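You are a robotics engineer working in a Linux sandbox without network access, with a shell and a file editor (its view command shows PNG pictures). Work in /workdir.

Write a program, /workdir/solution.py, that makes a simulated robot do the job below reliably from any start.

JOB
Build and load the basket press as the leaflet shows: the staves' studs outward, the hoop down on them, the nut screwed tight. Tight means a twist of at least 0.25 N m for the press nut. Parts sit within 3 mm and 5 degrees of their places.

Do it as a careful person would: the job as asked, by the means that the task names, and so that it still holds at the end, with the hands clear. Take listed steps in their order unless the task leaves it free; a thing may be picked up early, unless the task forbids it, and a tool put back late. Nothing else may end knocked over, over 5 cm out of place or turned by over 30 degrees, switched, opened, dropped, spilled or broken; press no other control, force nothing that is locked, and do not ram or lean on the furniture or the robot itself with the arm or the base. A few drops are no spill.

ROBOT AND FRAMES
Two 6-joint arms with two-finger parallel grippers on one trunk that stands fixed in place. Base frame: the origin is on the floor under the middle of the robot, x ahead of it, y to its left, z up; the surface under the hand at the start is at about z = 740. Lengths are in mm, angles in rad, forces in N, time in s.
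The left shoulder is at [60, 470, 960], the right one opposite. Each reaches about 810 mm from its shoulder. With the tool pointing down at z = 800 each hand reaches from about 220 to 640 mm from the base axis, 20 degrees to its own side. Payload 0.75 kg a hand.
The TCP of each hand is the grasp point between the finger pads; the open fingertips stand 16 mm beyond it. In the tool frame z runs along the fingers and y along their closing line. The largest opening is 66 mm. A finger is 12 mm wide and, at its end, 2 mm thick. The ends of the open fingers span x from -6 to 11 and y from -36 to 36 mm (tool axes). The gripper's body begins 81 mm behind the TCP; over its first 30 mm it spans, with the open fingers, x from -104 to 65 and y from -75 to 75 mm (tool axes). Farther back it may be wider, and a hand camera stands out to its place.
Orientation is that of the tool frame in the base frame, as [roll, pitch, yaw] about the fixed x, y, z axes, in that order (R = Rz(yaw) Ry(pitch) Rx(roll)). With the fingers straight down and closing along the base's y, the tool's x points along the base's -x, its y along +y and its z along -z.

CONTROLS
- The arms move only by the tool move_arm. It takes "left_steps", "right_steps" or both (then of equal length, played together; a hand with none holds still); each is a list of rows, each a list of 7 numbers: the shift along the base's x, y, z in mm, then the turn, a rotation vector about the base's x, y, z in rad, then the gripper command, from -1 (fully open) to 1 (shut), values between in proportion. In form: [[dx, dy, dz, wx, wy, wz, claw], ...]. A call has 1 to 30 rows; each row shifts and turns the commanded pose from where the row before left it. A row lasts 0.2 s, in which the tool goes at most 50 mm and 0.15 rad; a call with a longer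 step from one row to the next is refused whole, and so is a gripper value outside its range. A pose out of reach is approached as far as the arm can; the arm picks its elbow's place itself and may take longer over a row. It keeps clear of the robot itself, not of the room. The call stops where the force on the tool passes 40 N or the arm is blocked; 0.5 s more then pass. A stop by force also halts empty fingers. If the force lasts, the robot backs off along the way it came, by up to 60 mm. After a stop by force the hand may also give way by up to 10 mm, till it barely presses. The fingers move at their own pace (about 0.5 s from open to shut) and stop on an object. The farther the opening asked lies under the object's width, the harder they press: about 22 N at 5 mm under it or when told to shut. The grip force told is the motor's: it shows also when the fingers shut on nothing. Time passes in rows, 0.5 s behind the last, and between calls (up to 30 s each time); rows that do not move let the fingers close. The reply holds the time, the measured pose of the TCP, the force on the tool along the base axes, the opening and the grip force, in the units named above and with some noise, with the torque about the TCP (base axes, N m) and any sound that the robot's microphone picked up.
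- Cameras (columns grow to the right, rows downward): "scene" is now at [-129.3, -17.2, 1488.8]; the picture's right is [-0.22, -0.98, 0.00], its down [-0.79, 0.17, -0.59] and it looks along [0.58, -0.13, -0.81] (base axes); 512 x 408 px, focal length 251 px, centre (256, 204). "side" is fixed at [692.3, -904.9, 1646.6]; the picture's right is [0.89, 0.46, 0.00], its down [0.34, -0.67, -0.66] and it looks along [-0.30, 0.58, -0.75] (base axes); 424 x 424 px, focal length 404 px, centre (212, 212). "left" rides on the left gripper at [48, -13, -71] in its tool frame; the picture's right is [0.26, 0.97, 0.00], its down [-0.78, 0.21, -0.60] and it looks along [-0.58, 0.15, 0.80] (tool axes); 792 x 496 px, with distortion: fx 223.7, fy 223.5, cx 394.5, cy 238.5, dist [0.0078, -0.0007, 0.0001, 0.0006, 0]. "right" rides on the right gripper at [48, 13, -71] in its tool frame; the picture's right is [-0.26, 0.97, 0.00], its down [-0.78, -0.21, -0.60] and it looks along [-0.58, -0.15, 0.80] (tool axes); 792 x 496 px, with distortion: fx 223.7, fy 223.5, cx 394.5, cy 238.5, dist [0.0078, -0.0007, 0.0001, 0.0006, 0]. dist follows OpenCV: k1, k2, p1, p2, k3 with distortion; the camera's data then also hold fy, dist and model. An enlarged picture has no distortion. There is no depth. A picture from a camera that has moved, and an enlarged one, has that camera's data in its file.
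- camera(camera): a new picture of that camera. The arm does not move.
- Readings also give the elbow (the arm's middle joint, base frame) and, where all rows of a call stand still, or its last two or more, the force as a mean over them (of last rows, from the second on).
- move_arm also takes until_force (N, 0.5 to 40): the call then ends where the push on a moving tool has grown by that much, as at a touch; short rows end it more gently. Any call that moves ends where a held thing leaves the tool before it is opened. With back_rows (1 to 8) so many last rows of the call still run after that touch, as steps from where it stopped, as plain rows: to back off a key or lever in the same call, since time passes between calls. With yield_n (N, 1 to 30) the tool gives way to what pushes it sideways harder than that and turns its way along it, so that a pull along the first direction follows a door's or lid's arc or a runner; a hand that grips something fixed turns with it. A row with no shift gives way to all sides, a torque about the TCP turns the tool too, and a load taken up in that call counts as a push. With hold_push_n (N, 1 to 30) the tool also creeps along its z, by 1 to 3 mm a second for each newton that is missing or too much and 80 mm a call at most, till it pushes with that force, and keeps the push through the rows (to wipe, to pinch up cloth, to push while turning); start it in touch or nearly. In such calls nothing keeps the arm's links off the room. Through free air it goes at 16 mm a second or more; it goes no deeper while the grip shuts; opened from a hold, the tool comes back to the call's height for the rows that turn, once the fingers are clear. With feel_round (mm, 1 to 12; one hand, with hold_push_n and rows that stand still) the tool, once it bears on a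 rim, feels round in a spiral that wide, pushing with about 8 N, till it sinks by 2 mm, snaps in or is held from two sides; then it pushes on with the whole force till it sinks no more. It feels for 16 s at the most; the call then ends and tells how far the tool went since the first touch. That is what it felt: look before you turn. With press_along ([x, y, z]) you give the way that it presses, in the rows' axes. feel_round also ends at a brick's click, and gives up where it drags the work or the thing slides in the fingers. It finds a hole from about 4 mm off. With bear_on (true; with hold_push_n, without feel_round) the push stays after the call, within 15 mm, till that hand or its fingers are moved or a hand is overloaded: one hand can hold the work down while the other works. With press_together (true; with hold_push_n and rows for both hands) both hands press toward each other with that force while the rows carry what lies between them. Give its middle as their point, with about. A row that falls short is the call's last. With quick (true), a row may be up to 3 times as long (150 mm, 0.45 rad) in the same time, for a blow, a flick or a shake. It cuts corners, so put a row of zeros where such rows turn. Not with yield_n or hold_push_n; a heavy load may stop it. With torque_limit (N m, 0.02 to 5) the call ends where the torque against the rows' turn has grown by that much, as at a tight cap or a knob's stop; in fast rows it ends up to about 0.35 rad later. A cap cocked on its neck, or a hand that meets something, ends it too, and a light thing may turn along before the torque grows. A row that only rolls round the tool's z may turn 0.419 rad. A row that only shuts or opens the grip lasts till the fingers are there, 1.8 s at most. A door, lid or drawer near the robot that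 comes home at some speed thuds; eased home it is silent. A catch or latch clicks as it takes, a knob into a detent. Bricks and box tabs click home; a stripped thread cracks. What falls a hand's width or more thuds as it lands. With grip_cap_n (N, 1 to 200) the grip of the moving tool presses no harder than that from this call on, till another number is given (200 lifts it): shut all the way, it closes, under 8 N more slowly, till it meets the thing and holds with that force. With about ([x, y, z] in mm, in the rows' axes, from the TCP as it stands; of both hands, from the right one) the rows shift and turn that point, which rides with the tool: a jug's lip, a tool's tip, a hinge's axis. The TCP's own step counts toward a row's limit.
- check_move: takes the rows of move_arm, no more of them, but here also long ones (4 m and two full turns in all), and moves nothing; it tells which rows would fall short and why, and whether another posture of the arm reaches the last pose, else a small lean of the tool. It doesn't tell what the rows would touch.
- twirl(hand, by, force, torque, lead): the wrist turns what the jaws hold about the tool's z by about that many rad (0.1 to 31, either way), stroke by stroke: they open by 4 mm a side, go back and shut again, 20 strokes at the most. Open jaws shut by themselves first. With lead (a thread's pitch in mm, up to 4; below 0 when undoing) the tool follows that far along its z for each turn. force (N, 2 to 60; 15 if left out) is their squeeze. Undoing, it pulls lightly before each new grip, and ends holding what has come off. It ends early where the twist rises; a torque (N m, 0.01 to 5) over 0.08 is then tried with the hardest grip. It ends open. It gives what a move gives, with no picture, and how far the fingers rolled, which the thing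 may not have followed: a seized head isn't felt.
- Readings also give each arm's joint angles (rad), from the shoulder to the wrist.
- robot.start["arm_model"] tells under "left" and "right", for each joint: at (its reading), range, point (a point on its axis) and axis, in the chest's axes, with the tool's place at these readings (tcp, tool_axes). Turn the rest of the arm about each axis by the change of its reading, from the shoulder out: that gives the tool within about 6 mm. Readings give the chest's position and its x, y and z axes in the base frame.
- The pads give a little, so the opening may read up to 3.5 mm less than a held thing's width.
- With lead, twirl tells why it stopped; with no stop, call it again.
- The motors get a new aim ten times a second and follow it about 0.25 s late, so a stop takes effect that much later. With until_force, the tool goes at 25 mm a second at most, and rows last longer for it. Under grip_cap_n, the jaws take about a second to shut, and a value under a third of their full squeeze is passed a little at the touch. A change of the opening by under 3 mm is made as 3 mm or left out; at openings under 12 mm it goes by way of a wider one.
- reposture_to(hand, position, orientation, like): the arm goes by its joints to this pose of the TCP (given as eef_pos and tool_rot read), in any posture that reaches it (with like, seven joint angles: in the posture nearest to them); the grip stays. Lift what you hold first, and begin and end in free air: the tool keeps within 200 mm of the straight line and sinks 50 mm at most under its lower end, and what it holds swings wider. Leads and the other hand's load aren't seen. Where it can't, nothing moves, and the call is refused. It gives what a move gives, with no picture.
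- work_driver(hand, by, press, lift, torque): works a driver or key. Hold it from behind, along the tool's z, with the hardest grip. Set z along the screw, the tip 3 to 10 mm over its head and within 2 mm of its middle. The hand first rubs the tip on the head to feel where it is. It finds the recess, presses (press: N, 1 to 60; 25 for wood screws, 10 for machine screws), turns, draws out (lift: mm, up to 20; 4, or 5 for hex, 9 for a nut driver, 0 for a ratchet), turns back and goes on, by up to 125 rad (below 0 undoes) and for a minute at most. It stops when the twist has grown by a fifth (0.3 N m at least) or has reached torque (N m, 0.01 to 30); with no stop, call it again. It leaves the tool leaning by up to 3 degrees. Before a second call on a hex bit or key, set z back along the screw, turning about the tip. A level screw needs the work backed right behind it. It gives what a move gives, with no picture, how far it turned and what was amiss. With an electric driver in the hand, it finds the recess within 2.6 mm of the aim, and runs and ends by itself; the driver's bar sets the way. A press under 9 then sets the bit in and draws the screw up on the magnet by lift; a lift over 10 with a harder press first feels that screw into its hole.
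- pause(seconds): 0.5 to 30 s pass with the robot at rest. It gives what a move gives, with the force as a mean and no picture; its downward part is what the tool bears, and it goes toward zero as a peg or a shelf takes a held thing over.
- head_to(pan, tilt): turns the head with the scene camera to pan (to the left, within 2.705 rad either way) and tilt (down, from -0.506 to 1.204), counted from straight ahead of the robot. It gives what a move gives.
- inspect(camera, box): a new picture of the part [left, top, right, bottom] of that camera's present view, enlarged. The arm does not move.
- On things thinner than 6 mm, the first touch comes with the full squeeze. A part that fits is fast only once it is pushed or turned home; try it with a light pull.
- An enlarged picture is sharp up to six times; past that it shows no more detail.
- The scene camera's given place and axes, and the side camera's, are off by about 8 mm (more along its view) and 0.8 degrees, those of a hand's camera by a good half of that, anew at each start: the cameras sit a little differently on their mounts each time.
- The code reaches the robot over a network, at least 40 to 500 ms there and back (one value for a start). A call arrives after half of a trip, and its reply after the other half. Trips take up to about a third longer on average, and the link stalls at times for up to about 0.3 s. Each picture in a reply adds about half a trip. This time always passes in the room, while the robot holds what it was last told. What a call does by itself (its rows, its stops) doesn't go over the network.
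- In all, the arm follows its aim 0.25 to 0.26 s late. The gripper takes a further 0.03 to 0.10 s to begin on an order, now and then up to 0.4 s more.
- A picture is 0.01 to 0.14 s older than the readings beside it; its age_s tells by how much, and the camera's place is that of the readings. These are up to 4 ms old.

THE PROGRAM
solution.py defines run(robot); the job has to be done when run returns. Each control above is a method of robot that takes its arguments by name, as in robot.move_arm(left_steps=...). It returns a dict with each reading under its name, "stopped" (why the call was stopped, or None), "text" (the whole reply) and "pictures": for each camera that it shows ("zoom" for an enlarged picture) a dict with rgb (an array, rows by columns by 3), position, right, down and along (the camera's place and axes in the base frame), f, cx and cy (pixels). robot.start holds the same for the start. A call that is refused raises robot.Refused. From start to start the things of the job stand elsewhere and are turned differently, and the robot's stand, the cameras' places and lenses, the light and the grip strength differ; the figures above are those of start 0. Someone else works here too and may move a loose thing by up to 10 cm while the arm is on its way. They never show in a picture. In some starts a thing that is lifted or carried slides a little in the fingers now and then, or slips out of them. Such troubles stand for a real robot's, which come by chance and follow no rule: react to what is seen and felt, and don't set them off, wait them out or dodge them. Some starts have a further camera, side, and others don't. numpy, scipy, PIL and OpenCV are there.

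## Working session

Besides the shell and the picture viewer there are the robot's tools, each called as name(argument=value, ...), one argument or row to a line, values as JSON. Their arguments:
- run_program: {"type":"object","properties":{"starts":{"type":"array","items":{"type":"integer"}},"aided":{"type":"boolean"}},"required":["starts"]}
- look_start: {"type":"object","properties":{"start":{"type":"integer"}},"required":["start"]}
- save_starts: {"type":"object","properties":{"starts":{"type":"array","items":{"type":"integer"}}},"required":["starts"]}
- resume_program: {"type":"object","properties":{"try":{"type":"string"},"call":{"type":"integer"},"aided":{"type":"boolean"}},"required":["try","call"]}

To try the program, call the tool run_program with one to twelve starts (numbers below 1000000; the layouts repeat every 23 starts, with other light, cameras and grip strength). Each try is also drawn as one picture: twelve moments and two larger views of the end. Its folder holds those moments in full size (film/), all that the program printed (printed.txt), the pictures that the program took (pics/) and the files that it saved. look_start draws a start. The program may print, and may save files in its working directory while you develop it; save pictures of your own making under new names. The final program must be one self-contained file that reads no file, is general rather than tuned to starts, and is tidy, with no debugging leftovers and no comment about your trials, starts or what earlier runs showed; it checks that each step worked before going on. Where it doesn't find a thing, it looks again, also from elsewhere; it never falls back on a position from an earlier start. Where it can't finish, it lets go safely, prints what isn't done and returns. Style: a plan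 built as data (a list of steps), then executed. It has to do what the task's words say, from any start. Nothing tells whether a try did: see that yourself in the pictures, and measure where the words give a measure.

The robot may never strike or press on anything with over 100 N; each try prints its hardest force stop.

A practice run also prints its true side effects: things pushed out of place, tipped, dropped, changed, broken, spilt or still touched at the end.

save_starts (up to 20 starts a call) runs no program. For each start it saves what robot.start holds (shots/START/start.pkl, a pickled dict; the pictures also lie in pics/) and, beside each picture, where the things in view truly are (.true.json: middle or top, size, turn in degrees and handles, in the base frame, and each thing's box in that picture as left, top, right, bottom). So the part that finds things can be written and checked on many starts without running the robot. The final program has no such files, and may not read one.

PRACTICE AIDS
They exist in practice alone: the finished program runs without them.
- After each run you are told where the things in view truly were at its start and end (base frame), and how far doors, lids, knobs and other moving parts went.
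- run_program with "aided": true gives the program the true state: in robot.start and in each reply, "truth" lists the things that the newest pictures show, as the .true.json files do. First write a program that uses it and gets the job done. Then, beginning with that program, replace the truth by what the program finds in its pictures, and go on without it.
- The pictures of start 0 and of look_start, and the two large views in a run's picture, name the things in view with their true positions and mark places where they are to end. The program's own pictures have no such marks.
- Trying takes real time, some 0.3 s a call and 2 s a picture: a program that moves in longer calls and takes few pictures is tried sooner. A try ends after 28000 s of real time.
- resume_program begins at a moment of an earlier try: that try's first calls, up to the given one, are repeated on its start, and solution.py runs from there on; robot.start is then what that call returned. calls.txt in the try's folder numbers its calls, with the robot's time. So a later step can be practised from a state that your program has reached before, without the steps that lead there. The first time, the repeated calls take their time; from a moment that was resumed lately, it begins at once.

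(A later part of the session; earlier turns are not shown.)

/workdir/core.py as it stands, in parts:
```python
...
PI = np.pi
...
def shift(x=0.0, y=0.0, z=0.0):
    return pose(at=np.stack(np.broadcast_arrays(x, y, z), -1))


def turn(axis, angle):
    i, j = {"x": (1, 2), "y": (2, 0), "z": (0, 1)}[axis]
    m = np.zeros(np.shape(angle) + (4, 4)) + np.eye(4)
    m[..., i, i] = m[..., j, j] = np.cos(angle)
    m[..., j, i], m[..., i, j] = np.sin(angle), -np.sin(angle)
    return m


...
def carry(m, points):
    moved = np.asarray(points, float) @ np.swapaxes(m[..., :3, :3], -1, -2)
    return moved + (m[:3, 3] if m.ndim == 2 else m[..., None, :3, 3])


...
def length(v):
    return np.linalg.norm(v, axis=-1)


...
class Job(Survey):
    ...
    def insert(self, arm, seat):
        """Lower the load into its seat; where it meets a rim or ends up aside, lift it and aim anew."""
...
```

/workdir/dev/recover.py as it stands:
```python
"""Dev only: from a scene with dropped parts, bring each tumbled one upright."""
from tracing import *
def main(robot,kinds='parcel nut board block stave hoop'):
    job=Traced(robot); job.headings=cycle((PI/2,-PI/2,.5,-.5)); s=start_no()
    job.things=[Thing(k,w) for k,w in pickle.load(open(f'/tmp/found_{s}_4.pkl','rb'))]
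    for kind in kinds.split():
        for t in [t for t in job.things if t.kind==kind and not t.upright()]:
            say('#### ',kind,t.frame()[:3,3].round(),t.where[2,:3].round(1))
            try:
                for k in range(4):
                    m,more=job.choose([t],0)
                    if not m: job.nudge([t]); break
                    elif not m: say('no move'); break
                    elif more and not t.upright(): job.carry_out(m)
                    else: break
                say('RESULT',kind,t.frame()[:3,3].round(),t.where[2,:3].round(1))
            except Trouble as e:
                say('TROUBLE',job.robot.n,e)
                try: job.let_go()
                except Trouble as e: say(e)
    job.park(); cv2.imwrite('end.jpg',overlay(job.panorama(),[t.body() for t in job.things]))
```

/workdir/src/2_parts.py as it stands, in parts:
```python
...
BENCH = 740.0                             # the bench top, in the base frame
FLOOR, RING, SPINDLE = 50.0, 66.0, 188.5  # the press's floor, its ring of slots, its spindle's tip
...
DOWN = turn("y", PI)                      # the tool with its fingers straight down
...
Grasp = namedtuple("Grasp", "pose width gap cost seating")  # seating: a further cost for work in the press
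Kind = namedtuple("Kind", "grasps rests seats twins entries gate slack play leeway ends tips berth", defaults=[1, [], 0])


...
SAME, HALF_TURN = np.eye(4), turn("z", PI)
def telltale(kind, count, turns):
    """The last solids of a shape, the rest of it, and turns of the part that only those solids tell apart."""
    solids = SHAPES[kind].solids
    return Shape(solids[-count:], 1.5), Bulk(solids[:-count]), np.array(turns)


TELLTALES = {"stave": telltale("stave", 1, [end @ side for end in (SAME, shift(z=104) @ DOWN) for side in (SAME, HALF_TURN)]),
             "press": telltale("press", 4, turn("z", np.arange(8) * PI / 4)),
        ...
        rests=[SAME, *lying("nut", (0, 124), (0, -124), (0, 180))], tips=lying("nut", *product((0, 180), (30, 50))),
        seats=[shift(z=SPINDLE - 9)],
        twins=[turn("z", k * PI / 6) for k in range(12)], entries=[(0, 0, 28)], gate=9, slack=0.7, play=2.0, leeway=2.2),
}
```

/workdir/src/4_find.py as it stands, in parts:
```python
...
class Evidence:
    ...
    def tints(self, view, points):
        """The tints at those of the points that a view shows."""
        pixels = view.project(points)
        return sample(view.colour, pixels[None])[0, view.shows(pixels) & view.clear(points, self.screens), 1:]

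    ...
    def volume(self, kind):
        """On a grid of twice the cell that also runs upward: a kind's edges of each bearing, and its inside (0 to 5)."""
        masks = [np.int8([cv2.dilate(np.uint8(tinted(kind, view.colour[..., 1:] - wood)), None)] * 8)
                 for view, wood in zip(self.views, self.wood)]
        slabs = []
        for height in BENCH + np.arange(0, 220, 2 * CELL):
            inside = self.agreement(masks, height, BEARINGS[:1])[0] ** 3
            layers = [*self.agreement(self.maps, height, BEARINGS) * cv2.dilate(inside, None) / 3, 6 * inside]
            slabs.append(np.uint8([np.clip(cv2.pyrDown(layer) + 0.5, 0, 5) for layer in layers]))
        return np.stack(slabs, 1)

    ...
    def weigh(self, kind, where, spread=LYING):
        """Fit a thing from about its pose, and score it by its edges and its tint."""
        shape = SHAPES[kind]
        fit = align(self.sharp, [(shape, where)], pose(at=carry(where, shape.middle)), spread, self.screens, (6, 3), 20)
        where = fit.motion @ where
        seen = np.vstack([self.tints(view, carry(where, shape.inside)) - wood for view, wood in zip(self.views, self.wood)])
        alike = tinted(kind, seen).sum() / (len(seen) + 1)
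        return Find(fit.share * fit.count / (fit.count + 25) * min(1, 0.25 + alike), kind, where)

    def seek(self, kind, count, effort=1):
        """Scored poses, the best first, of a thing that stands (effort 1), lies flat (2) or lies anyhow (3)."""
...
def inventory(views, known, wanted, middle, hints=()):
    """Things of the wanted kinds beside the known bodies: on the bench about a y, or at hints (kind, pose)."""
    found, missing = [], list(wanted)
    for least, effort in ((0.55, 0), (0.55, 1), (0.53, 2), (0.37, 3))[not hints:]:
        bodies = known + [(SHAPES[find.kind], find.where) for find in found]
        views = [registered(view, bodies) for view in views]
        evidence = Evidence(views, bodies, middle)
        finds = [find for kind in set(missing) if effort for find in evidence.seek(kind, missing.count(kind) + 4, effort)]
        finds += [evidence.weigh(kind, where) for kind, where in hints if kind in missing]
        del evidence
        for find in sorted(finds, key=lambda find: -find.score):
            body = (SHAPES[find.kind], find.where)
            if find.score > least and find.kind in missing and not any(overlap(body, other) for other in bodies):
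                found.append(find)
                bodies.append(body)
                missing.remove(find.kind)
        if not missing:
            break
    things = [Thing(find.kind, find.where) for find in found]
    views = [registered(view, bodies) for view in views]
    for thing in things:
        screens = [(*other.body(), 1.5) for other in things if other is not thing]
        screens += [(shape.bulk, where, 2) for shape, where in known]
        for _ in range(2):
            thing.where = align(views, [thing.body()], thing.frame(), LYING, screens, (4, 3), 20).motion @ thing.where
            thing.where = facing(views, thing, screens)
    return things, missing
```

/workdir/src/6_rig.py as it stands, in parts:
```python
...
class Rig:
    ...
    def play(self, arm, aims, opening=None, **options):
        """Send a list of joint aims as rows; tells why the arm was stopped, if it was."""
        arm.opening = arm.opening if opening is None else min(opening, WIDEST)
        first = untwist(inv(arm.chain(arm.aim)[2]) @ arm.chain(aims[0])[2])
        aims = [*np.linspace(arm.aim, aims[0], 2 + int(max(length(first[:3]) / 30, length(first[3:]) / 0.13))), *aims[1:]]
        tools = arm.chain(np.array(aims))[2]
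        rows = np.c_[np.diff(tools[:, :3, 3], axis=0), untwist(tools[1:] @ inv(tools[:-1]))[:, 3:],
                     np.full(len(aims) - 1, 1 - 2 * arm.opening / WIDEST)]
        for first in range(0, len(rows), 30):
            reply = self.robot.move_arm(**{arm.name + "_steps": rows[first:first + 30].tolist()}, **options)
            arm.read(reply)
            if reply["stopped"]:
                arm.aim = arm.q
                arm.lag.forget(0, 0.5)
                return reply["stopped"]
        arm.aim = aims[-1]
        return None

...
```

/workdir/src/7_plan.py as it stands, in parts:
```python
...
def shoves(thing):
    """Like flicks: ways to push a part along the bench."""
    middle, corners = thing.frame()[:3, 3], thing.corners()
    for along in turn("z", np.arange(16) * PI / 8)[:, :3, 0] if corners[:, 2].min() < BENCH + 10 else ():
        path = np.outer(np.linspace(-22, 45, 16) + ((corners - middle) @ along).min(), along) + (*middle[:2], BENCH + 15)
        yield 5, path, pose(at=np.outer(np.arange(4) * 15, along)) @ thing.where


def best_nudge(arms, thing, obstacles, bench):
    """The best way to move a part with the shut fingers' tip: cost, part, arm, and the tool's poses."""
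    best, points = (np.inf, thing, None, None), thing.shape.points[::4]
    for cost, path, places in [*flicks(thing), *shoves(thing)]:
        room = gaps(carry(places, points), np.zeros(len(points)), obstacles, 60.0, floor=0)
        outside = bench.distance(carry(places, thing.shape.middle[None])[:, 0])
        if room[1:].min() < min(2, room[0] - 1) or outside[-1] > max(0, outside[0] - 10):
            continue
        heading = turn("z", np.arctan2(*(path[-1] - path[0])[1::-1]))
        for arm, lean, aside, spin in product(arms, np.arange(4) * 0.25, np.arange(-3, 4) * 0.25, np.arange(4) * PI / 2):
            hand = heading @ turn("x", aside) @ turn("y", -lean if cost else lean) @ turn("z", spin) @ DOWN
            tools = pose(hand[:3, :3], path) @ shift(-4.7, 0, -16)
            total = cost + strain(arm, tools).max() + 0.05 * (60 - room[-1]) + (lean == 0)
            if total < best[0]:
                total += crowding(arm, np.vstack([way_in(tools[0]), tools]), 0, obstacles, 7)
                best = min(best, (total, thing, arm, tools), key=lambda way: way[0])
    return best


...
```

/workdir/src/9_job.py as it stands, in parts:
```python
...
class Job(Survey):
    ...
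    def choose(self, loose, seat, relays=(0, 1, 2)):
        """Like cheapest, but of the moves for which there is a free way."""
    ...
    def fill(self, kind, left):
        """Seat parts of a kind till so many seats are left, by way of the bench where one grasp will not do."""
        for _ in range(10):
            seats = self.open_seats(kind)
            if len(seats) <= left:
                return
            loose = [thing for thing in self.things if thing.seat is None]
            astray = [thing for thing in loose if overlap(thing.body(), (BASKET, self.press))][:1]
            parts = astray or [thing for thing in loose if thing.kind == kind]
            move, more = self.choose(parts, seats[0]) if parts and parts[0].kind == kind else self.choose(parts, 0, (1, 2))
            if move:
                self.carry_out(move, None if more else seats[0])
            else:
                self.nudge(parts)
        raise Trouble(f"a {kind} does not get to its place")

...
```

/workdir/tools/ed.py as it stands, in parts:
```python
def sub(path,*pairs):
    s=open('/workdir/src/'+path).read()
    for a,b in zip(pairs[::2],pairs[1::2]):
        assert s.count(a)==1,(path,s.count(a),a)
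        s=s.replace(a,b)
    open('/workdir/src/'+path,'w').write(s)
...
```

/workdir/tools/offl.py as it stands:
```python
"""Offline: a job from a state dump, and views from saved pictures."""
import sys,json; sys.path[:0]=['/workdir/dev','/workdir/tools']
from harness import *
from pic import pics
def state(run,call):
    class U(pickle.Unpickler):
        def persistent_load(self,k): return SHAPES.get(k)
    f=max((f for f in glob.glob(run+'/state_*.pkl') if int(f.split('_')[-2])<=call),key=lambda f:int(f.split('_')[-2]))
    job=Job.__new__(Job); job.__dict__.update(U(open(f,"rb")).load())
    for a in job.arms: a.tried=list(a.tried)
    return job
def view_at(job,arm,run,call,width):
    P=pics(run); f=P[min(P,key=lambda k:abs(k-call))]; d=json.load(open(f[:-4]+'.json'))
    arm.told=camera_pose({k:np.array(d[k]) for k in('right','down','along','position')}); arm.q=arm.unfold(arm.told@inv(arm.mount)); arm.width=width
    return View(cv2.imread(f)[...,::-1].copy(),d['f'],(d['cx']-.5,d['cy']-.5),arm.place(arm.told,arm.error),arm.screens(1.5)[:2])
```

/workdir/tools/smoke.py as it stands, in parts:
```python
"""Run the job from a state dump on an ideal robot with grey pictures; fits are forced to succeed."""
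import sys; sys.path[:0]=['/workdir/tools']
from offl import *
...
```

View /tmp/found_52_4.jpg

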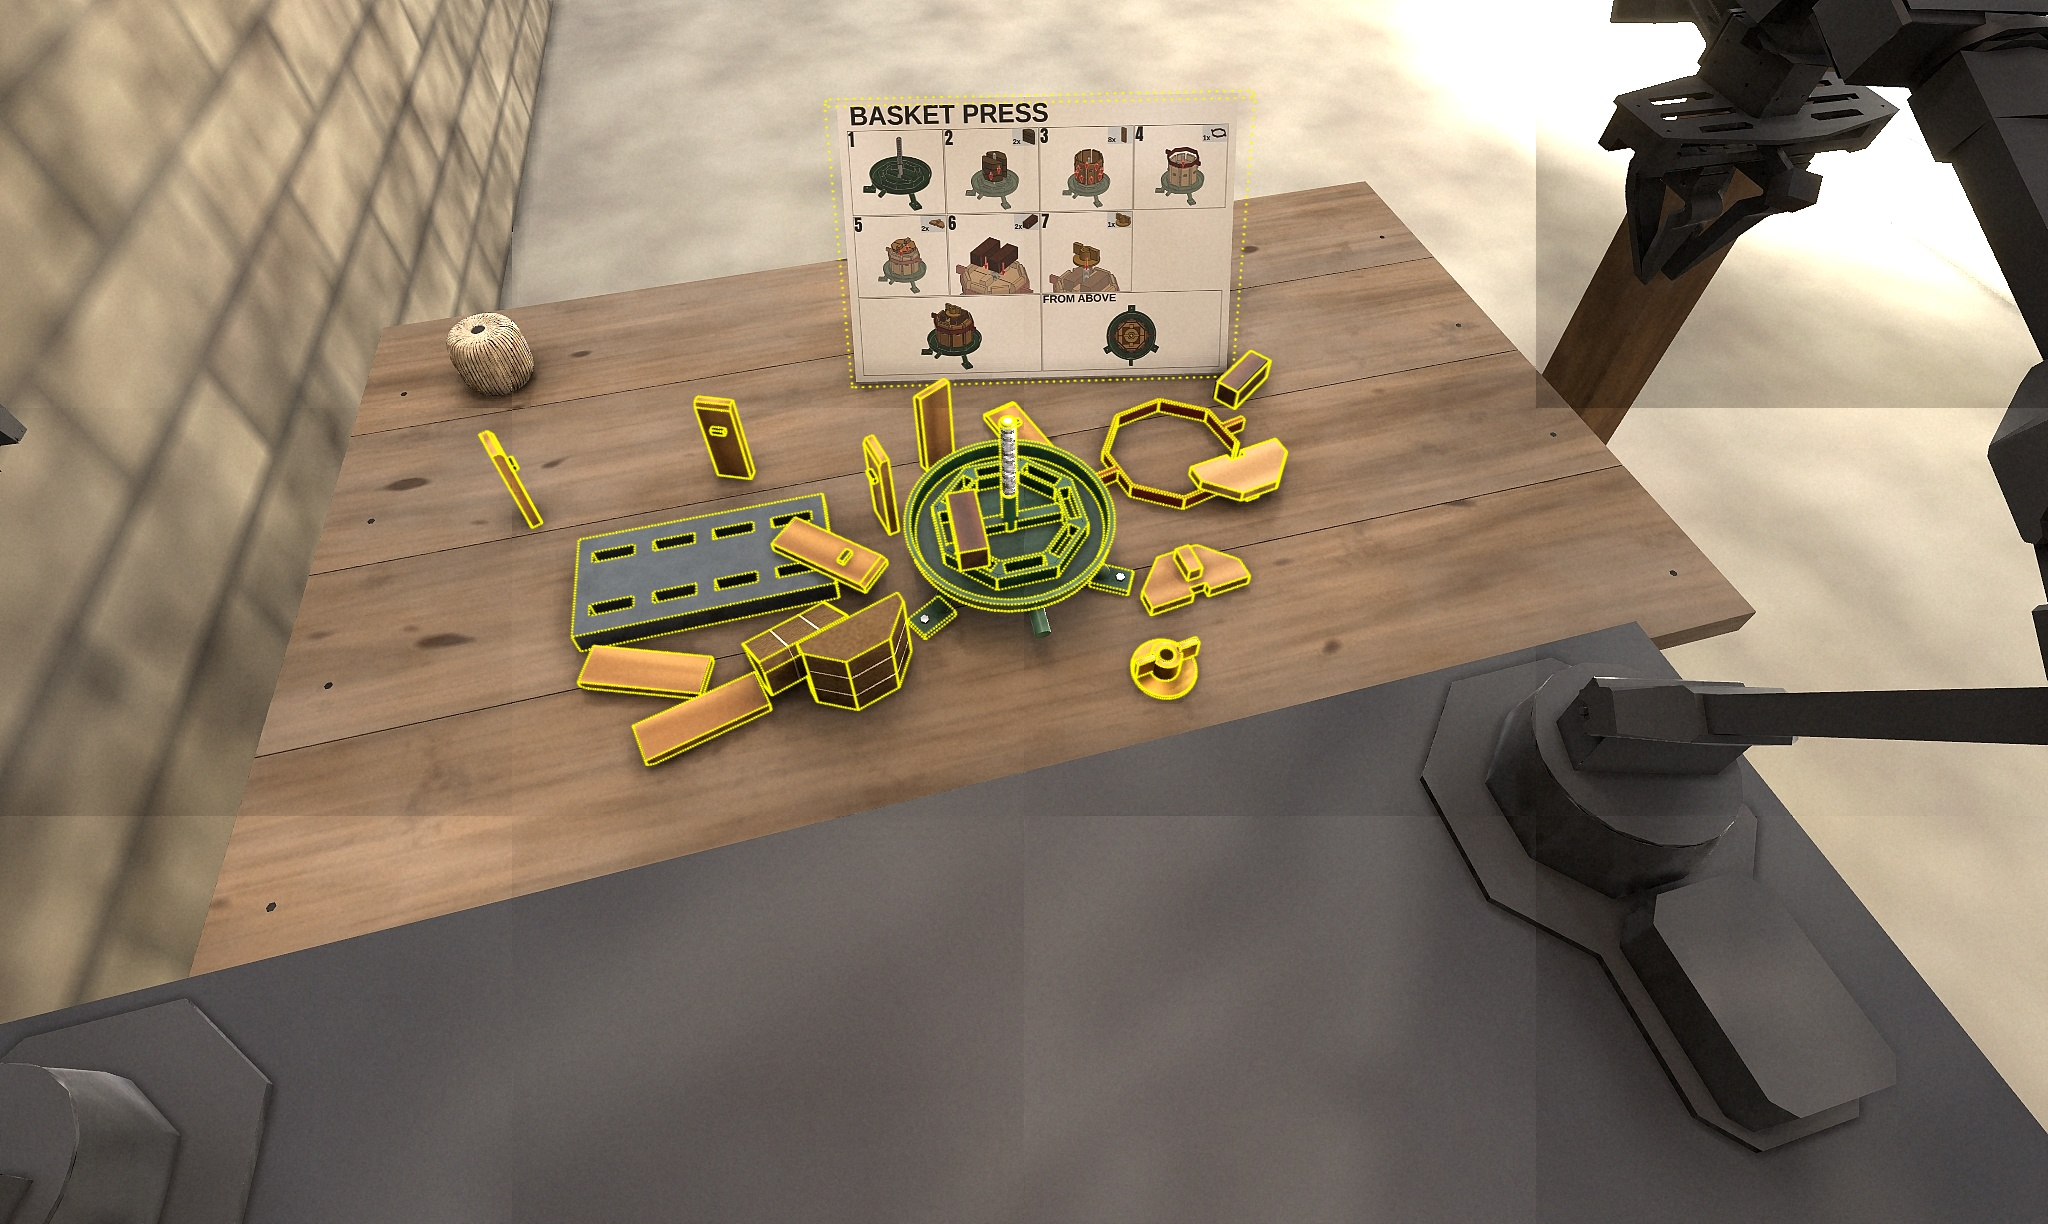

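```bash
cd /workdir; cat > solution.py <<'E'
import sys
sys.path.insert(0,'/workdir/dev')
from recover import *
def run(robot): main(robot,'stave board nut')
E
python3 -c "import sys; sys.path.insert(0,'dev'); import recover"
```

```text
(no output)
```

resume_program(
  try="029_start52",
  call=481,
)

```text
start 52: the program ran to its end; ended at 1353 s after 167 calls; force stops 0; side effects: none; picture: runs/040_start52/film.png
truly, at the start (base frame, mm): oak stave middle [604.0, 101.0, 792.0], turned -113.0 degrees; oak stave middle [575.0, -106.0, 792.0], turned 119.0 degrees; oak stave middle [602.0, 298.0, 792.0], turned 23.0 degrees; oak stave middle [585.0, 157.0, 792.0], turned 156.0 degrees; oak stave middle [521.0, -22.0, 792.0], turned -165.0 degrees; oak stave middle [358.0, 74.0, 792.0], turned -165.0 degrees; oak stave middle [345.0, 133.0, 792.0], turned -134.0 degrees; oak stave middle [614.0, -174.0, 747.0], turned -108.0 degrees; iron hoop middle [510.0, -323.0, 748.0], turned -77.0 degrees; pomace parcel middle [336.0, -6.0, 780.0], turned 85.0 degrees; half board middle [365.0, -305.0, 753.0], turned -84.0 degrees; press block middle [254.0, -431.0, 753.0], turned -38.0 degrees; pomace parcel middle [348.0, 245.0, 780.0], turned 73.0 degrees; half board middle [344.0, -471.0, 753.0], turned -110.0 degrees; press block middle [582.0, -625.0, 753.0], turned 65.0 degrees; press nut middle [289.0, -241.0, 756.0], turned -87.0 degrees
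truly, at the end (base frame, mm): oak stave middle [604.0, 101.0, 792.0], turned -113.0 degrees; oak stave middle [575.0, -106.0, 792.0], turned 119.0 degrees; oak stave middle [602.0, 298.0, 792.0], turned 23.0 degrees; oak stave middle [264.0, -465.0, 792.0], turned 30.0 degrees; oak stave middle [505.0, -40.0, 792.0], turned -165.0 degrees; oak stave middle [282.0, -185.0, 792.0], turned 0.0 degrees; oak stave middle [320.0, -63.0, 792.0], turned -30.0 degrees; oak stave middle [463.0, -558.0, 792.0], turned 150.0 degrees; iron hoop middle [516.0, -344.0, 748.0], turned -77.0 degrees; pomace parcel middle [330.0, 0.0, 780.0], turned 109.0 degrees; half board middle [365.0, -307.0, 753.0], turned -83.0 degrees; press block middle [412.0, -108.0, 819.0], turned 88.0 degrees; pomace parcel middle [362.0, 51.0, 767.0], turned 20.0 degrees; half board middle [405.0, -465.0, 753.0], turned 49.0 degrees; press block middle [596.0, -456.0, 753.0], turned 35.0 degrees; press nut middle [279.0, -251.0, 756.0], turned -82.0 degrees
```

```bash
cd /workdir; grep -v '^   [0-9]' runs/040_start52/log.txt | cut -c1-200 | head -70
```

```text
restored /workdir/runs/029_start52/state_0481_977.7.pkl 1
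####  stave [383. 186. 746.] [-0.  -1.   0.1]
== 481 stave 0 left from [367. 137. 745.] to [380. 312. 745.] more 2 cost 11.0 w 36 pad [ 0. -5. 55.] lean 16 swivel 0.00 0 3.2s
      grip 488 w 34.9 F [ 0.5 -1.1  4.1]
== 500 stave 0 left from [379. 314. 746.] to [320. -60. 740.] more 1 cost 7.9 w 36 pad [ 0.  0. 91.] lean 60 swivel 0.00 0 1.4s
      grip 507 w 34.9 F [ 1.9 -1.8 -0.3]
== 519 stave 0 right from [320. -60. 740.] to [430. -92. 790.] more 0 cost 0.5 w 10 pad [ 0.  0. 92.] lean 1 swivel 0.00 0 0.4s
RESULT stave [319. -62. 792.] [0. 0. 1.]
####  stave [ 574. -199.  748.] [-0.  1.  0.]
== 519 stave 0 right from [ 525. -215.  745.] to [ 280. -388.  745.] more 2 cost 10.2 w 36 pad [ 0.  5. 55.] lean 12 swivel 0.00 0 2.2s
      grip 525 w 34.8 F [-3.  -1.5  2.2]
== 537 stave 0 right from [ 281. -387.  744.] to [ 460. -560.  740.] more 1 cost 7.0 w 36 pad [ 0.  5. 30.] lean 54 swivel 0.00 0 0.9s
      grip 543 w 34.9 F [ 2.1 -2.  10.2]
== 555 stave 0 right from [ 460. -561.  741.] to [430. -92. 790.] more 0 cost 0.5 w 10 pad [ 0.  0. 92.] lean 1 swivel 0.00 0 0.5s
RESULT stave [ 461. -558.  793.] [-0. -0.  1.]
####  stave [328. 141. 746.] [ 0.  -1.   0.1]
== 555 stave 0 left from [343.  91. 744.] to [ 280. -180.  740.] more 1 cost 7.4 w 36 pad [ 0. -5. 85.] lean 54 swivel 0.00 0 1.7s
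      grip 563 w 34.9 F [-2.   1.5  4. ]
== 575 stave 0 right from [ 281. -181.  739.] to [430. -92. 790.] more 0 cost 0.5 w 10 pad [ 0.  0. 92.] lean 1 swivel 0.00 0 0.6s
RESULT stave [ 282. -184.  791.] [ 0. -0.  1.]
####  stave [455.  17. 772.] [0. 1. 0.]
== 575 stave 0 right from [490.  56. 769.] to [ 260. -460.  740.] more 1 cost 8.3 w 36 pad [ 0.  0. 91.] lean 75 swivel 0.22 0 0.9s
      grip 583 w 35.0 F [-3.6 -5.   0.4]
== 595 stave 0 right from [ 261. -462.  740.] to [430. -92. 790.] more 0 cost 0.5 w 10 pad [ 0.  0. 92.] lean 1 swivel 0.00 0 0.4s
RESULT stave [ 263. -464.  792.] [ 0. -0.  1.]
####  board [ 457. -400.  755.] [-0. -0. -1.]
== 595 board 0 right from [ 457. -401.  768.] to [ 380. -480.  766.] more 2 cost 12.0 w 49.7 pad [-14.   0.   6.] lean 1 swivel 0.00 0 2.7s
      grip 602 w 48.8 F [-2.4 -0.9 -0.1]
== 614 board 0 right from [ 382. -481.  767.] to [ 371. -474.  787.] more 1 cost 8.9 w 49.7 pad [14.  0.  6.] lean 55 swivel 0.00 0 1.4s
      grip 620 w 49.0 F [ 0.1 -0.2  3.4]
TROUBLE 632 a board is not where it should be
```

```bash
cd /workdir; cat > solution.py <<'E'
import sys
sys.path.insert(0,'/workdir/dev')
from recover import *
def run(robot): main(robot,'nut board block hoop')
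E
OMP_NUM_THREADS=1 python3 tools/dropplan.py 102:4 101:4 54:4 2>&1 | tail -30
```

```text
102 stave [ 456. -112.  829.] up [ 0.1 -0.7  0.7] stR10/74/52:4.9 2s
102 hoop [ 475. -254.  802.] up [-0.3 -0.   1. ] hoR6/16/0:0.9 1s
102 board [ 279. -192.  765.] up [-0.  1.  0.] boR13/15/75:1.8 1s
102 parcel [ 543. -295.  759.] up [-0.  1.  0.] FLICK right 3.7 [ 49.  32. -16.] 1s
102 stave [337.  37. 758.] up [-1.  0.  0.] stR10/15/75:5.6~-0.44,-4 1s
102 nut [225. -14. 756.] up [-0.1 -0.8 -0.6] nuL59/32/32:11.6>> nuL59/28/46:7.9> nuR26/0/0:0.5 12s
102 stave [574. 192. 754.] up [-0.  -1.   0.3] stL36/21/54:5.6> stR10/0/0:0.6 2s
102 stave [ 563. -176.  747.] up [ 0.  -1.   0.1] stR36/4/4:12.4~-0.22,0>> stR36/41/45:6.8> stR10/0/0:0.6 12s
101 nut [ 418. -129.  818.] up [-0.3  1.   0. ] !! 5s
101 stave [ 503. -128.  814.] up [-0.  1.  0.] stR36/1/0:10.9>> stR36/48/42:7.1> stR10/0/0:0.6 7s
101 parcel [363. -79. 762.] up [-0.  1.  0.] !! 1s
101 stave [343.  48. 758.] up [1. 0. 0.] stR10/15/75:4.2> stR10/0/0:0.6 1s
101 parcel [259. 119. 757.] up [ 0. -1. -0.] FLICK left 0.0 [ 45. -37. -16.] 1s
101 stave [ 680. -155.  747.] up [-0.  -1.   0.1] stR36/40/40:13.1~0.22,0>> stR36/41/45:6.9> stR10/0/0:0.6 4s
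101 stave [ 273. -121.  746.] up [-0.  -1.   0.1] stR36/8/78:7.5> stR10/0/0:0.6 1s
101 stave [418.  23. 746.] up [-0.  -1.   0.1] stL36/20/66:6.3> stR10/0/0:0.6 1s
54 stave [417.  89. 773.] up [-0.9 -0.1 -0.3] stL10/9/20:11.5~0.67,4>> stR10/30/60:1.3 3s
54 parcel [254. 466. 757.] up [ 0. -1. -0.] FLICK left 1.3 [  2. -59. -16.] 1s
54 parcel [250. 253. 757.] up [ 0. -1.  0.] FLICK left 0.0 [ 38.  46. -15.] 1s
54 nut [318. -30. 757.] up [ 0.1  0.8 -0.6] !! 7s
54 stave [613. -65. 748.] up [0. 1. 0.] stR36/24/24:10.8>> stR36/48/42:6.9> stR10/15/15:0.4 4s
54 stave [238. -15. 746.] up [-0.  -1.   0.1] stR36/16/16:9.6>> stR36/32/54:6.9> stR10/15/15:0.4 4s
```

resume_program(
  try="029_start102",
  call=455,
)

```text
start 102: the program ran to its end; ended at 1041 s after 79 calls; force stops 0; side effects: none; picture: runs/041_start102/film.png
truly, at the start (base frame, mm): oak stave middle [654.0, 111.0, 792.0], turned 174.0 degrees; oak stave middle [271.0, 210.0, 792.0], turned -66.0 degrees; oak stave middle [586.0, -30.0, 792.0], turned -93.0 degrees; oak stave middle [545.0, -213.0, 792.0], turned -163.0 degrees; oak stave middle [447.0, 327.0, 792.0], turned 137.0 degrees; oak stave middle [545.0, 320.0, 792.0], turned -14.0 degrees; oak stave middle [444.0, -35.0, 792.0], turned -152.0 degrees; oak stave middle [615.0, 244.0, 792.0], turned -164.0 degrees; iron hoop middle [501.0, -397.0, 748.0], turned -99.0 degrees; pomace parcel middle [318.0, 91.0, 780.0], turned -135.0 degrees; half board middle [251.0, -163.0, 753.0], turned -80.0 degrees; press block middle [382.0, -396.0, 753.0], turned 14.0 degrees; pomace parcel middle [359.0, 278.0, 780.0], turned 62.0 degrees; half board middle [314.0, -615.0, 753.0], turned 133.0 degrees; press block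 middle [495.0, -579.0, 753.0], turned -20.0 degrees; press nut middle [277.0, -43.0, 756.0], turned -50.0 degrees
truly, at the end (base frame, mm): oak stave middle [578.0, 186.0, 756.0], turned -100.0 degrees; oak stave middle [274.0, 190.0, 792.0], turned -68.0 degrees; oak stave middle [458.0, -115.0, 830.0], turned -35.0 degrees; oak stave middle [566.0, -180.0, 746.0], turned 121.0 degrees; oak stave middle [340.0, 35.0, 758.0], turned 57.0 degrees; oak stave middle [545.0, 320.0, 792.0], turned -14.0 degrees; oak stave middle [444.0, -35.0, 792.0], turned -152.0 degrees; oak stave middle [615.0, 244.0, 792.0], turned -164.0 degrees; iron hoop middle [477.0, -257.0, 802.0], turned -67.0 degrees; pomace parcel middle [545.0, -299.0, 758.0], turned -57.0 degrees; half board middle [281.0, -193.0, 765.0], turned -19.0 degrees; press block middle [456.0, -274.0, 753.0], turned 134.0 degrees; pomace parcel middle [374.0, 228.0, 780.0], turned 74.0 degrees; half board middle [336.0, -625.0, 753.0], turned 133.0 degrees; press block middle [522.0, -578.0, 753.0], turned -18.0 degrees; press nut middle [340.0, -378.0, 756.0], turned 0.0 degrees
```

```bash
cd /workdir; cut -c1-220 runs/041_start102/log.txt | head -70
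```

```text
restored /workdir/runs/029_start102/state_0455_870.0.pkl 1
####  nut [225. -14. 756.] [-0.1 -0.8 -0.6]
== 455 nut 0 left from [232.  -4. 765.] to [271. -34. 765.] more 2 cost 11.9 w 59 pad [ 0.  0. 17.] lean 32 swivel 0.00 0 7.4s
   458 locate 0.85/181 [-0.3 -0.2  0.1  0.   0.  -0.2]
      grip 461 w 59.5 F [-0.6  2.4  1.7]
   463 in_hand 0.74/184 [ 0.5 -0.2 -1.2 -0.4 -0.  -0.3]
   465 in_hand 0.73/184 [ 0.1 -0.7 -0.1 -0.5  0.1 -0.6]
   472 locate 0.81/196 [ 0.9 -1.   0.  -1.2  1.8  0.2]
== 472 nut 0 left from [272. -34. 765.] to [271. -66. 765.] more 2 cost 13.6 w 59 pad [ 0.  0. 17.] lean 4 swivel 0.00 0 7.1s
   474 locate 0.57/224 [-0.1 -0.1  0.3 -1.5 -0.9 -1.1]
      grip 477 w 59.5 F [-0.5 -1.3  6.9]
   479 in_hand 0.45/212 [-0.7 -0.6  0.2  0.3 -0.6  0.4] | 0.13/128 [-1.9  0.2  2.1  0.5  1.1  0.1] | 0.16/128 [-0.   1.1 -1.3  0.  -3.1 -0. ] | 0.24/134 [-0.2 -1.3 -4.8  0.1  1.7  1.2]
   481 in_hand 0.46/211 [-0.8 -1.2 -0.1 -0.8 -1.1 -0.7] | 0.11/125 [1.3 0.4 2.3 0.5 1.2 0.5] | 0.16/127 [-3.7 -1.7  0.8  0.2 -4.1  0.5] | 0.26/139 [-3.6 -0.1 -0.3 -0.  -2.6 -0.1]
   488 locate 0.59/225 [ 0.   1.4  0.5 -0.5  2.7 -0.5]
== 488 nut 0 right from [271. -66. 765.] to [ 354. -389.  765.] more 2 cost 16.6 w 59 pad [ 0.  0. 17.] lean 4 swivel 0.00 0 6.9s
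   492 locate 0.57/217 [-0.3 -0.   0.5  3.2 -1.6  2.3]
      grip 496 w 59.5 F [ 1.4  2.8 -0.6]
   498 in_hand 0.47/206 [-1.   0.2  1.6 -0.1  0.3 -0. ] | 0.13/133 [-2.5 -0.4  2.4  0.3  1.1 -0.2] | 0.18/132 [-2.2  1.6 -0.8 -0.6 -3.5 -0.4] | 0.21/131 [ 1.6  1.8 -0.8 -0.2 -6.6 -0.9]
   501 in_hand 0.53/205 [-0.1  0.3 -0.1  0.5 -0.1  0.2]
   508 locate 0.64/222 [-1.   1.2  0.4 -1.3 -0.7 -0.2]
== 508 nut 0 right from [ 351. -388.  765.] to [ 340. -388.  754.] more 1 cost 10.7 w 59 pad [ 0.  0. 17.] lean 42 swivel 0.00 0 5.0s
   510 locate 0.61/236 [-0.4  0.4 -0.5 -0.6 -0.3 -0.2]
      grip 513 w 59.5 F [ 2.8 -2.6  6.1]
   515 in_hand 0.61/238 [-0.1 -0.1  0.6  0.  -0.1 -0.1]
   518 in_hand 0.67/239 [ 0.5 -0.2 -0.4  0.1  0.2  0.1]
   525 locate 0.67/232 [-0.1 12.5 -0.  -0.   0.1 -0.7]
RESULT nut [ 339. -376.  755.] [-0. -0.  1.]
####  board [ 279. -192.  765.] [-0.  1.  0.]
== 525 board 0 right from [ 284. -180.  765.] to [ 403. -147.  870.] more 0 cost 1.8 w 13.4 pad [ 0. -2. 21.] lean 75 swivel 0.00 0 2.0s
RESULT board [ 279. -192.  765.] [-0.  1.  0.]
####  hoop [ 475. -254.  802.] [-0.3 -0.   1. ]
== 525 hoop 0 right from [ 474. -252.  794.] to [ 428. -147.  864.] more 0 cost 0.9 w 6 pad [-77.   0.  10.] lean 1 swivel 0.00 0 1.6s
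RESULT hoop [ 475. -254.  802.] [-0.3 -0.   1. ]
```

```bash
cd /workdir; cat > /tmp/e1.py <<'E'
import sys; sys.path.insert(0,'/workdir/tools')
from ed import *
sub('2_parts.py',
'''Kind = namedtuple("Kind", "grasps rests seats twins entries gate slack play leeway ends tips berth", defaults=[1, [], 0])''',
'''Kind = namedtuple("Kind", "grasps rests seats twins entries gate slack play leeway ends tips berth",
                  defaults=[1, [], 0])''',
'''TELLTALES = {"stave": telltale("stave", 1, [end @ side for end in (SAME, shift(z=104) @ DOWN) for side in (SAME, HALF_TURN)]),''',
'''TELLTALES = {"stave": telltale("stave", 1, [a @ b for a, b in product((SAME, shift(z=104) @ DOWN), (SAME, HALF_TURN))]),''',
'''        seats=[shift(z=SPINDLE - 9)],
        twins=[turn("z", k * PI / 6) for k in range(12)], entries=[(0, 0, 28)], gate=9, slack=0.7, play=2.0, leeway=2.2),''',
'''        seats=[shift(z=SPINDLE - 9)], twins=[turn("z", k * PI / 6) for k in range(12)],
        entries=[(0, 0, 28)], gate=9, slack=0.7, play=2.0, leeway=2.2),''')
sub('4_find.py',
'''"""On a grid of twice the cell that also runs upward: a kind's edges of each bearing, and its inside (0 to 5)."""''',
'''"""On a coarser grid that also runs upward: a kind's edges of each bearing, and its inside (0 to 5)."""''',
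'''        where = fit.motion @ where
        seen = np.vstack([self.tints(view, carry(where, shape.inside)) - wood for view, wood in zip(self.views, self.wood)])
''','''        where = fit.motion @ where
        inside = carry(where, shape.inside)
        seen = np.vstack([self.tints(view, inside) - wood for view, wood in zip(self.views, self.wood)])
''',
'''        finds = [find for kind in set(missing) if effort for find in evidence.seek(kind, missing.count(kind) + 4, effort)]
        finds += [evidence.weigh(kind, where) for kind, where in hints if kind in missing]
''','''        finds = [evidence.weigh(kind, where) for kind, where in hints if kind in missing]
        for kind in set(missing) if effort else ():
            finds += evidence.seek(kind, missing.count(kind) + 4, effort)
''')
sub('6_rig.py',
'''        aims = [*np.linspace(arm.aim, aims[0], 2 + int(max(length(first[:3]) / 30, length(first[3:]) / 0.13))), *aims[1:]]
''','''        count = 2 + int(max(length(first[:3]) / 30, length(first[3:]) / 0.13))
        aims = [*np.linspace(arm.aim, aims[0], count), *aims[1:]]
''')
sub('7_plan.py',
'''        path = np.outer(np.linspace(-22, 45, 16) + ((corners - middle) @ along).min(), along) + (*middle[:2], BENCH + 15)
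''','''        rear = ((corners - middle) @ along).min()
        path = np.outer(rear + np.linspace(-22, 45, 16), along) + (*middle[:2], BENCH + 15)
''',
'''        for arm, lean, aside, spin in product(arms, np.arange(4) * 0.25, np.arange(-3, 4) * 0.25, np.arange(4) * PI / 2):''',
'''        for arm, lean, aside, spin in product(arms, np.arange(4) / 4, np.arange(-3, 4) / 4, np.arange(4) * PI / 2):''')
sub('9_job.py',
'''            move, more = self.choose(parts, seats[0]) if parts and parts[0].kind == kind else self.choose(parts, 0, (1, 2))
''','''            due = all(thing.kind == kind for thing in parts)
            move, more = self.choose(parts, seats[0]) if due else self.choose(parts, 0, (1, 2))
''')
E
python3 /tmp/e1.py && bash tools/build.sh && awk 'length>120{print FILENAME": "FNR": "length}' src/*.py; cp dev/wrapper.py solution.py; OMP_NUM_THREADS=1 python3 tools/smoke.py runs/028_start99 99 2>&1 | tail -4; cat tools/brief.sh
```

```text
Trouble: the nut has seized above the blocks
Trouble: the nut has seized above the blocks
The press is built and the nut is tight.
697 calls 85s
#!/bin/bash
# brief.sh RUNDIR... : the notable lines of logs
for d in "$@"; do echo "--- $d"; grep -E "^STOCK|^PRINT|^    at|^END|STOPPED|SOUND|sits False|Error|route None" $d/log.txt | grep -vE "missing \[\] odd [0-9]+s" | cut -c1-${W:-190}; done
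```

run_program(
  starts=[122,123,124,125],
)

```text
start 122: the program ran to its end; ended at 1766 s after 797 calls; force stops 0; side effects: none; picture: runs/042_start122/film.png
truly, at the start (base frame, mm): oak stave middle [530.0, -31.0, 792.0], turned 18.0 degrees; oak stave middle [297.0, 250.0, 792.0], turned -34.0 degrees; oak stave middle [447.0, 371.0, 792.0], turned 88.0 degrees; oak stave middle [562.0, -132.0, 792.0], turned -13.0 degrees; oak stave middle [551.0, 300.0, 792.0], turned 162.0 degrees; oak stave middle [458.0, 21.0, 792.0], turned 162.0 degrees; oak stave middle [511.0, 23.0, 792.0], turned 112.0 degrees; oak stave middle [391.0, 253.0, 792.0], turned 48.0 degrees; iron hoop middle [631.0, -387.0, 748.0], turned 134.0 degrees; pomace parcel middle [312.0, 157.0, 780.0], turned -35.0 degrees; half board middle [357.0, -282.0, 753.0], turned -94.0 degrees; press block middle [273.0, -424.0, 753.0], turned -134.0 degrees; pomace parcel middle [273.0, 342.0, 780.0], turned -106.0 degrees; half board middle [437.0, -417.0, 753.0], turned 52.0 degrees; press block middle [263.0, -212.0, 753.0], turned 49.0 degrees; press nut middle [274.0, -13.0, 756.0], turned 86.0 degrees
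truly, at the end (base frame, mm): oak stave middle [490.0, -100.0, 842.0], turned 90.0 degrees; oak stave middle [472.0, -142.0, 842.0], turned 45.0 degrees; oak stave middle [371.0, -100.0, 842.0], turned -90.0 degrees; oak stave middle [430.0, -40.0, 842.0], turned -180.0 degrees; oak stave middle [430.0, -160.0, 842.0], turned 0.0 degrees; oak stave middle [388.0, -58.0, 842.0], turned -135.0 degrees; oak stave middle [388.0, -141.0, 842.0], turned -45.0 degrees; oak stave middle [472.0, -58.0, 842.0], turned 135.0 degrees; iron hoop middle [430.0, -100.0, 872.0], turned -89.0 degrees; pomace parcel middle [402.0, -97.0, 830.0], turned 90.0 degrees; half board middle [456.0, -100.0, 883.0], turned -90.0 degrees; press block middle [430.0, -121.0, 895.0], turned -89.0 degrees; pomace parcel middle [457.0, -99.0, 830.0], turned -90.0 degrees; half board middle [405.0, -99.0, 883.0], turned 90.0 degrees; press block middle [430.0, -77.0, 895.0], turned -90.0 degrees; press nut middle [430.0, -100.0, 924.0], turned -159.0 degrees
Trouble: the left arm was stopped on its way: stopped in row 30 (left hand): the held thin
The press is built and the nut is tight.

start 123: the program ran to its end; ended at 1884 s after 828 calls; force stops 0; side effects: none; picture: runs/042_start123/film.png
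truly, at the start (base frame, mm): oak stave middle [597.0, 382.0, 792.0], turned -80.0 degrees; oak stave middle [576.0, 171.0, 792.0], turned -54.0 degrees; oak stave middle [618.0, -59.0, 747.0], turned -81.0 degrees; oak stave middle [250.0, -28.0, 792.0], turned 175.0 degrees; oak stave middle [607.0, 111.0, 792.0], turned 131.0 degrees; oak stave middle [573.0, 12.0, 792.0], turned 145.0 degrees; oak stave middle [630.0, 281.0, 792.0], turned 20.0 degrees; oak stave middle [437.0, 72.0, 792.0], turned -179.0 degrees; iron hoop middle [545.0, -263.0, 748.0], turned 81.0 degrees; pomace parcel middle [328.0, 188.0, 780.0], turned -178.0 degrees; half board middle [333.0, -197.0, 753.0], turned -117.0 degrees; press block middle [318.0, -573.0, 753.0], turned -124.0 degrees; pomace parcel middle [281.0, 308.0, 780.0], turned 128.0 degrees; half board middle [372.0, -336.0, 753.0], turned 122.0 degrees; press block middle [473.0, -415.0, 753.0], turned -51.0 degrees; press nut middle [373.0, 313.0, 756.0], turned -2.0 degrees
truly, at the end (base frame, mm): oak stave middle [489.0, -50.0, 842.0], turned 90.0 degrees; oak stave middle [472.0, -92.0, 842.0], turned 45.0 degrees; oak stave middle [388.0, -92.0, 842.0], turned -45.0 degrees; oak stave middle [472.0, -8.0, 842.0], turned 135.0 degrees; oak stave middle [430.0, -109.0, 842.0], turned 0.0 degrees; oak stave middle [388.0, -8.0, 842.0], turned -135.0 degrees; oak stave middle [370.0, -50.0, 842.0], turned -90.0 degrees; oak stave middle [430.0, 9.0, 842.0], turned -180.0 degrees; iron hoop middle [429.0, -49.0, 872.0], turned 90.0 degrees; pomace parcel middle [457.0, -49.0, 830.0], turned -90.0 degrees; half board middle [456.0, -50.0, 883.0], turned -90.0 degrees; press block middle [431.0, -71.0, 895.0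], turned 90.0 degrees; pomace parcel middle [402.0, -48.0, 830.0], turned 90.0 degrees; half board middle [405.0, -51.0, 883.0], turned 90.0 degrees; press block middle [430.0, -28.0, 895.0], turned -91.0 degrees; press nut middle [430.0, -50.0, 924.0], turned 45.0 degrees
The press is built and the nut is tight.

start 124: the program ran to its end; ended at 1554 s after 759 calls; force stops 0; side effects: none; picture: runs/042_start124/film.png
truly, at the start (base frame, mm): oak stave middle [567.0, -67.0, 792.0], turned 53.0 degrees; oak stave middle [298.0, 75.0, 792.0], turned -101.0 degrees; oak stave middle [642.0, -179.0, 792.0], turned 126.0 degrees; oak stave middle [341.0, 141.0, 792.0], turned 168.0 degrees; oak stave middle [430.0, 285.0, 792.0], turned 143.0 degrees; oak stave middle [664.0, 216.0, 792.0], turned -39.0 degrees; oak stave middle [406.0, -23.0, 792.0], turned 159.0 degrees; oak stave middle [598.0, 337.0, 792.0], turned -18.0 degrees; iron hoop middle [546.0, -390.0, 748.0], turned 30.0 degrees; pomace parcel middle [400.0, 53.0, 780.0], turned -87.0 degrees; half board middle [335.0, -164.0, 753.0], turned 110.0 degrees; press block middle [342.0, -621.0, 753.0], turned -4.0 degrees; pomace parcel middle [353.0, 285.0, 780.0], turned 108.0 degrees; half board middle [434.0, -598.0, 753.0], turned -103.0 degrees; press block middle [352.0, -376.0, 753.0], turned 164.0 degrees; press nut middle [315.0, -6.0, 756.0], turned 64.0 degrees
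truly, at the end (base frame, mm): oak stave middle [522.0, -108.0, 842.0], turned 135.0 degrees; oak stave middle [480.0, -91.0, 842.0], turned 180.0 degrees; oak stave middle [438.0, -192.0, 842.0], turned -45.0 degrees; oak stave middle [438.0, -108.0, 842.0], turned -135.0 degrees; oak stave middle [480.0, -210.0, 842.0], turned 0.0 degrees; oak stave middle [421.0, -150.0, 842.0], turned -90.0 degrees; oak stave middle [540.0, -150.0, 842.0], turned 90.0 degrees; oak stave middle [522.0, -192.0, 842.0], turned 45.0 degrees; iron hoop middle [480.0, -150.0, 872.0], turned 90.0 degrees; pomace parcel middle [509.0, -150.0, 830.0], turned -90.0 degrees; half board middle [454.0, -152.0, 883.0], turned 90.0 degrees; press block middle [480.0, -129.0, 895.0], turned 90.0 degrees; pomace parcel middle [453.0, -150.0, 830.0], turned 90.0 degrees; half board middle [506.0, -152.0, 883.0], turned -90.0 degrees; press block middle [481.0, -172.0, 895.0], turned 90.0 degrees; press nut middle [480.0, -150.0, 924.0], turned 6.0 degrees
The press is built and the nut is tight.

start 125: the program ran to its end; ended at 1888 s after 844 calls; force stops 0; side effects: none; picture: runs/042_start125/film.png
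truly, at the start (base frame, mm): oak stave middle [654.0, 111.0, 792.0], turned 174.0 degrees; oak stave middle [271.0, 210.0, 792.0], turned -66.0 degrees; oak stave middle [586.0, -30.0, 792.0], turned -93.0 degrees; oak stave middle [545.0, -213.0, 792.0], turned -163.0 degrees; oak stave middle [447.0, 327.0, 792.0], turned 137.0 degrees; oak stave middle [545.0, 320.0, 792.0], turned -14.0 degrees; oak stave middle [444.0, -35.0, 792.0], turned -152.0 degrees; oak stave middle [615.0, 244.0, 792.0], turned -164.0 degrees; iron hoop middle [501.0, -397.0, 748.0], turned -99.0 degrees; pomace parcel middle [318.0, 91.0, 780.0], turned -135.0 degrees; half board middle [251.0, -163.0, 753.0], turned -80.0 degrees; press block middle [382.0, -396.0, 753.0], turned 14.0 degrees; pomace parcel middle [359.0, 278.0, 780.0], turned 62.0 degrees; half board middle [314.0, -615.0, 753.0], turned 133.0 degrees; press block middle [495.0, -579.0, 753.0], turned -20.0 degrees; press nut middle [277.0, -43.0, 756.0], turned -50.0 degrees
truly, at the end (base frame, mm): oak stave middle [388.0, -191.0, 842.0], turned -45.0 degrees; oak stave middle [388.0, -108.0, 842.0], turned -135.0 degrees; oak stave middle [472.0, -108.0, 842.0], turned 135.0 degrees; oak stave middle [430.0, -91.0, 842.0], turned -180.0 degrees; oak stave middle [430.0, -210.0, 842.0], turned 0.0 degrees; oak stave middle [472.0, -192.0, 842.0], turned 45.0 degrees; oak stave middle [490.0, -150.0, 842.0], turned 90.0 degrees; oak stave middle [371.0, -150.0, 842.0], turned -90.0 degrees; iron hoop middle [430.0, -149.0, 872.0], turned -90.0 degrees; pomace parcel middle [459.0, -150.0, 830.0], turned -90.0 degrees; half board middle [406.0, -150.0, 883.0], turned 90.0 degrees; press block middle [429.0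, -127.0, 895.0], turned 90.0 degrees; pomace parcel middle [403.0, -151.0, 830.0], turned 90.0 degrees; half board middle [457.0, -150.0, 883.0], turned -90.0 degrees; press block middle [431.0, -171.0, 895.0], turned -89.0 degrees; press nut middle [430.0, -150.0, 924.0], turned -163.0 degrees
Trouble: the left arm was stopped on its way: stopped in row 6 (left hand): the held thing
The press is built and the nut is tight.
```

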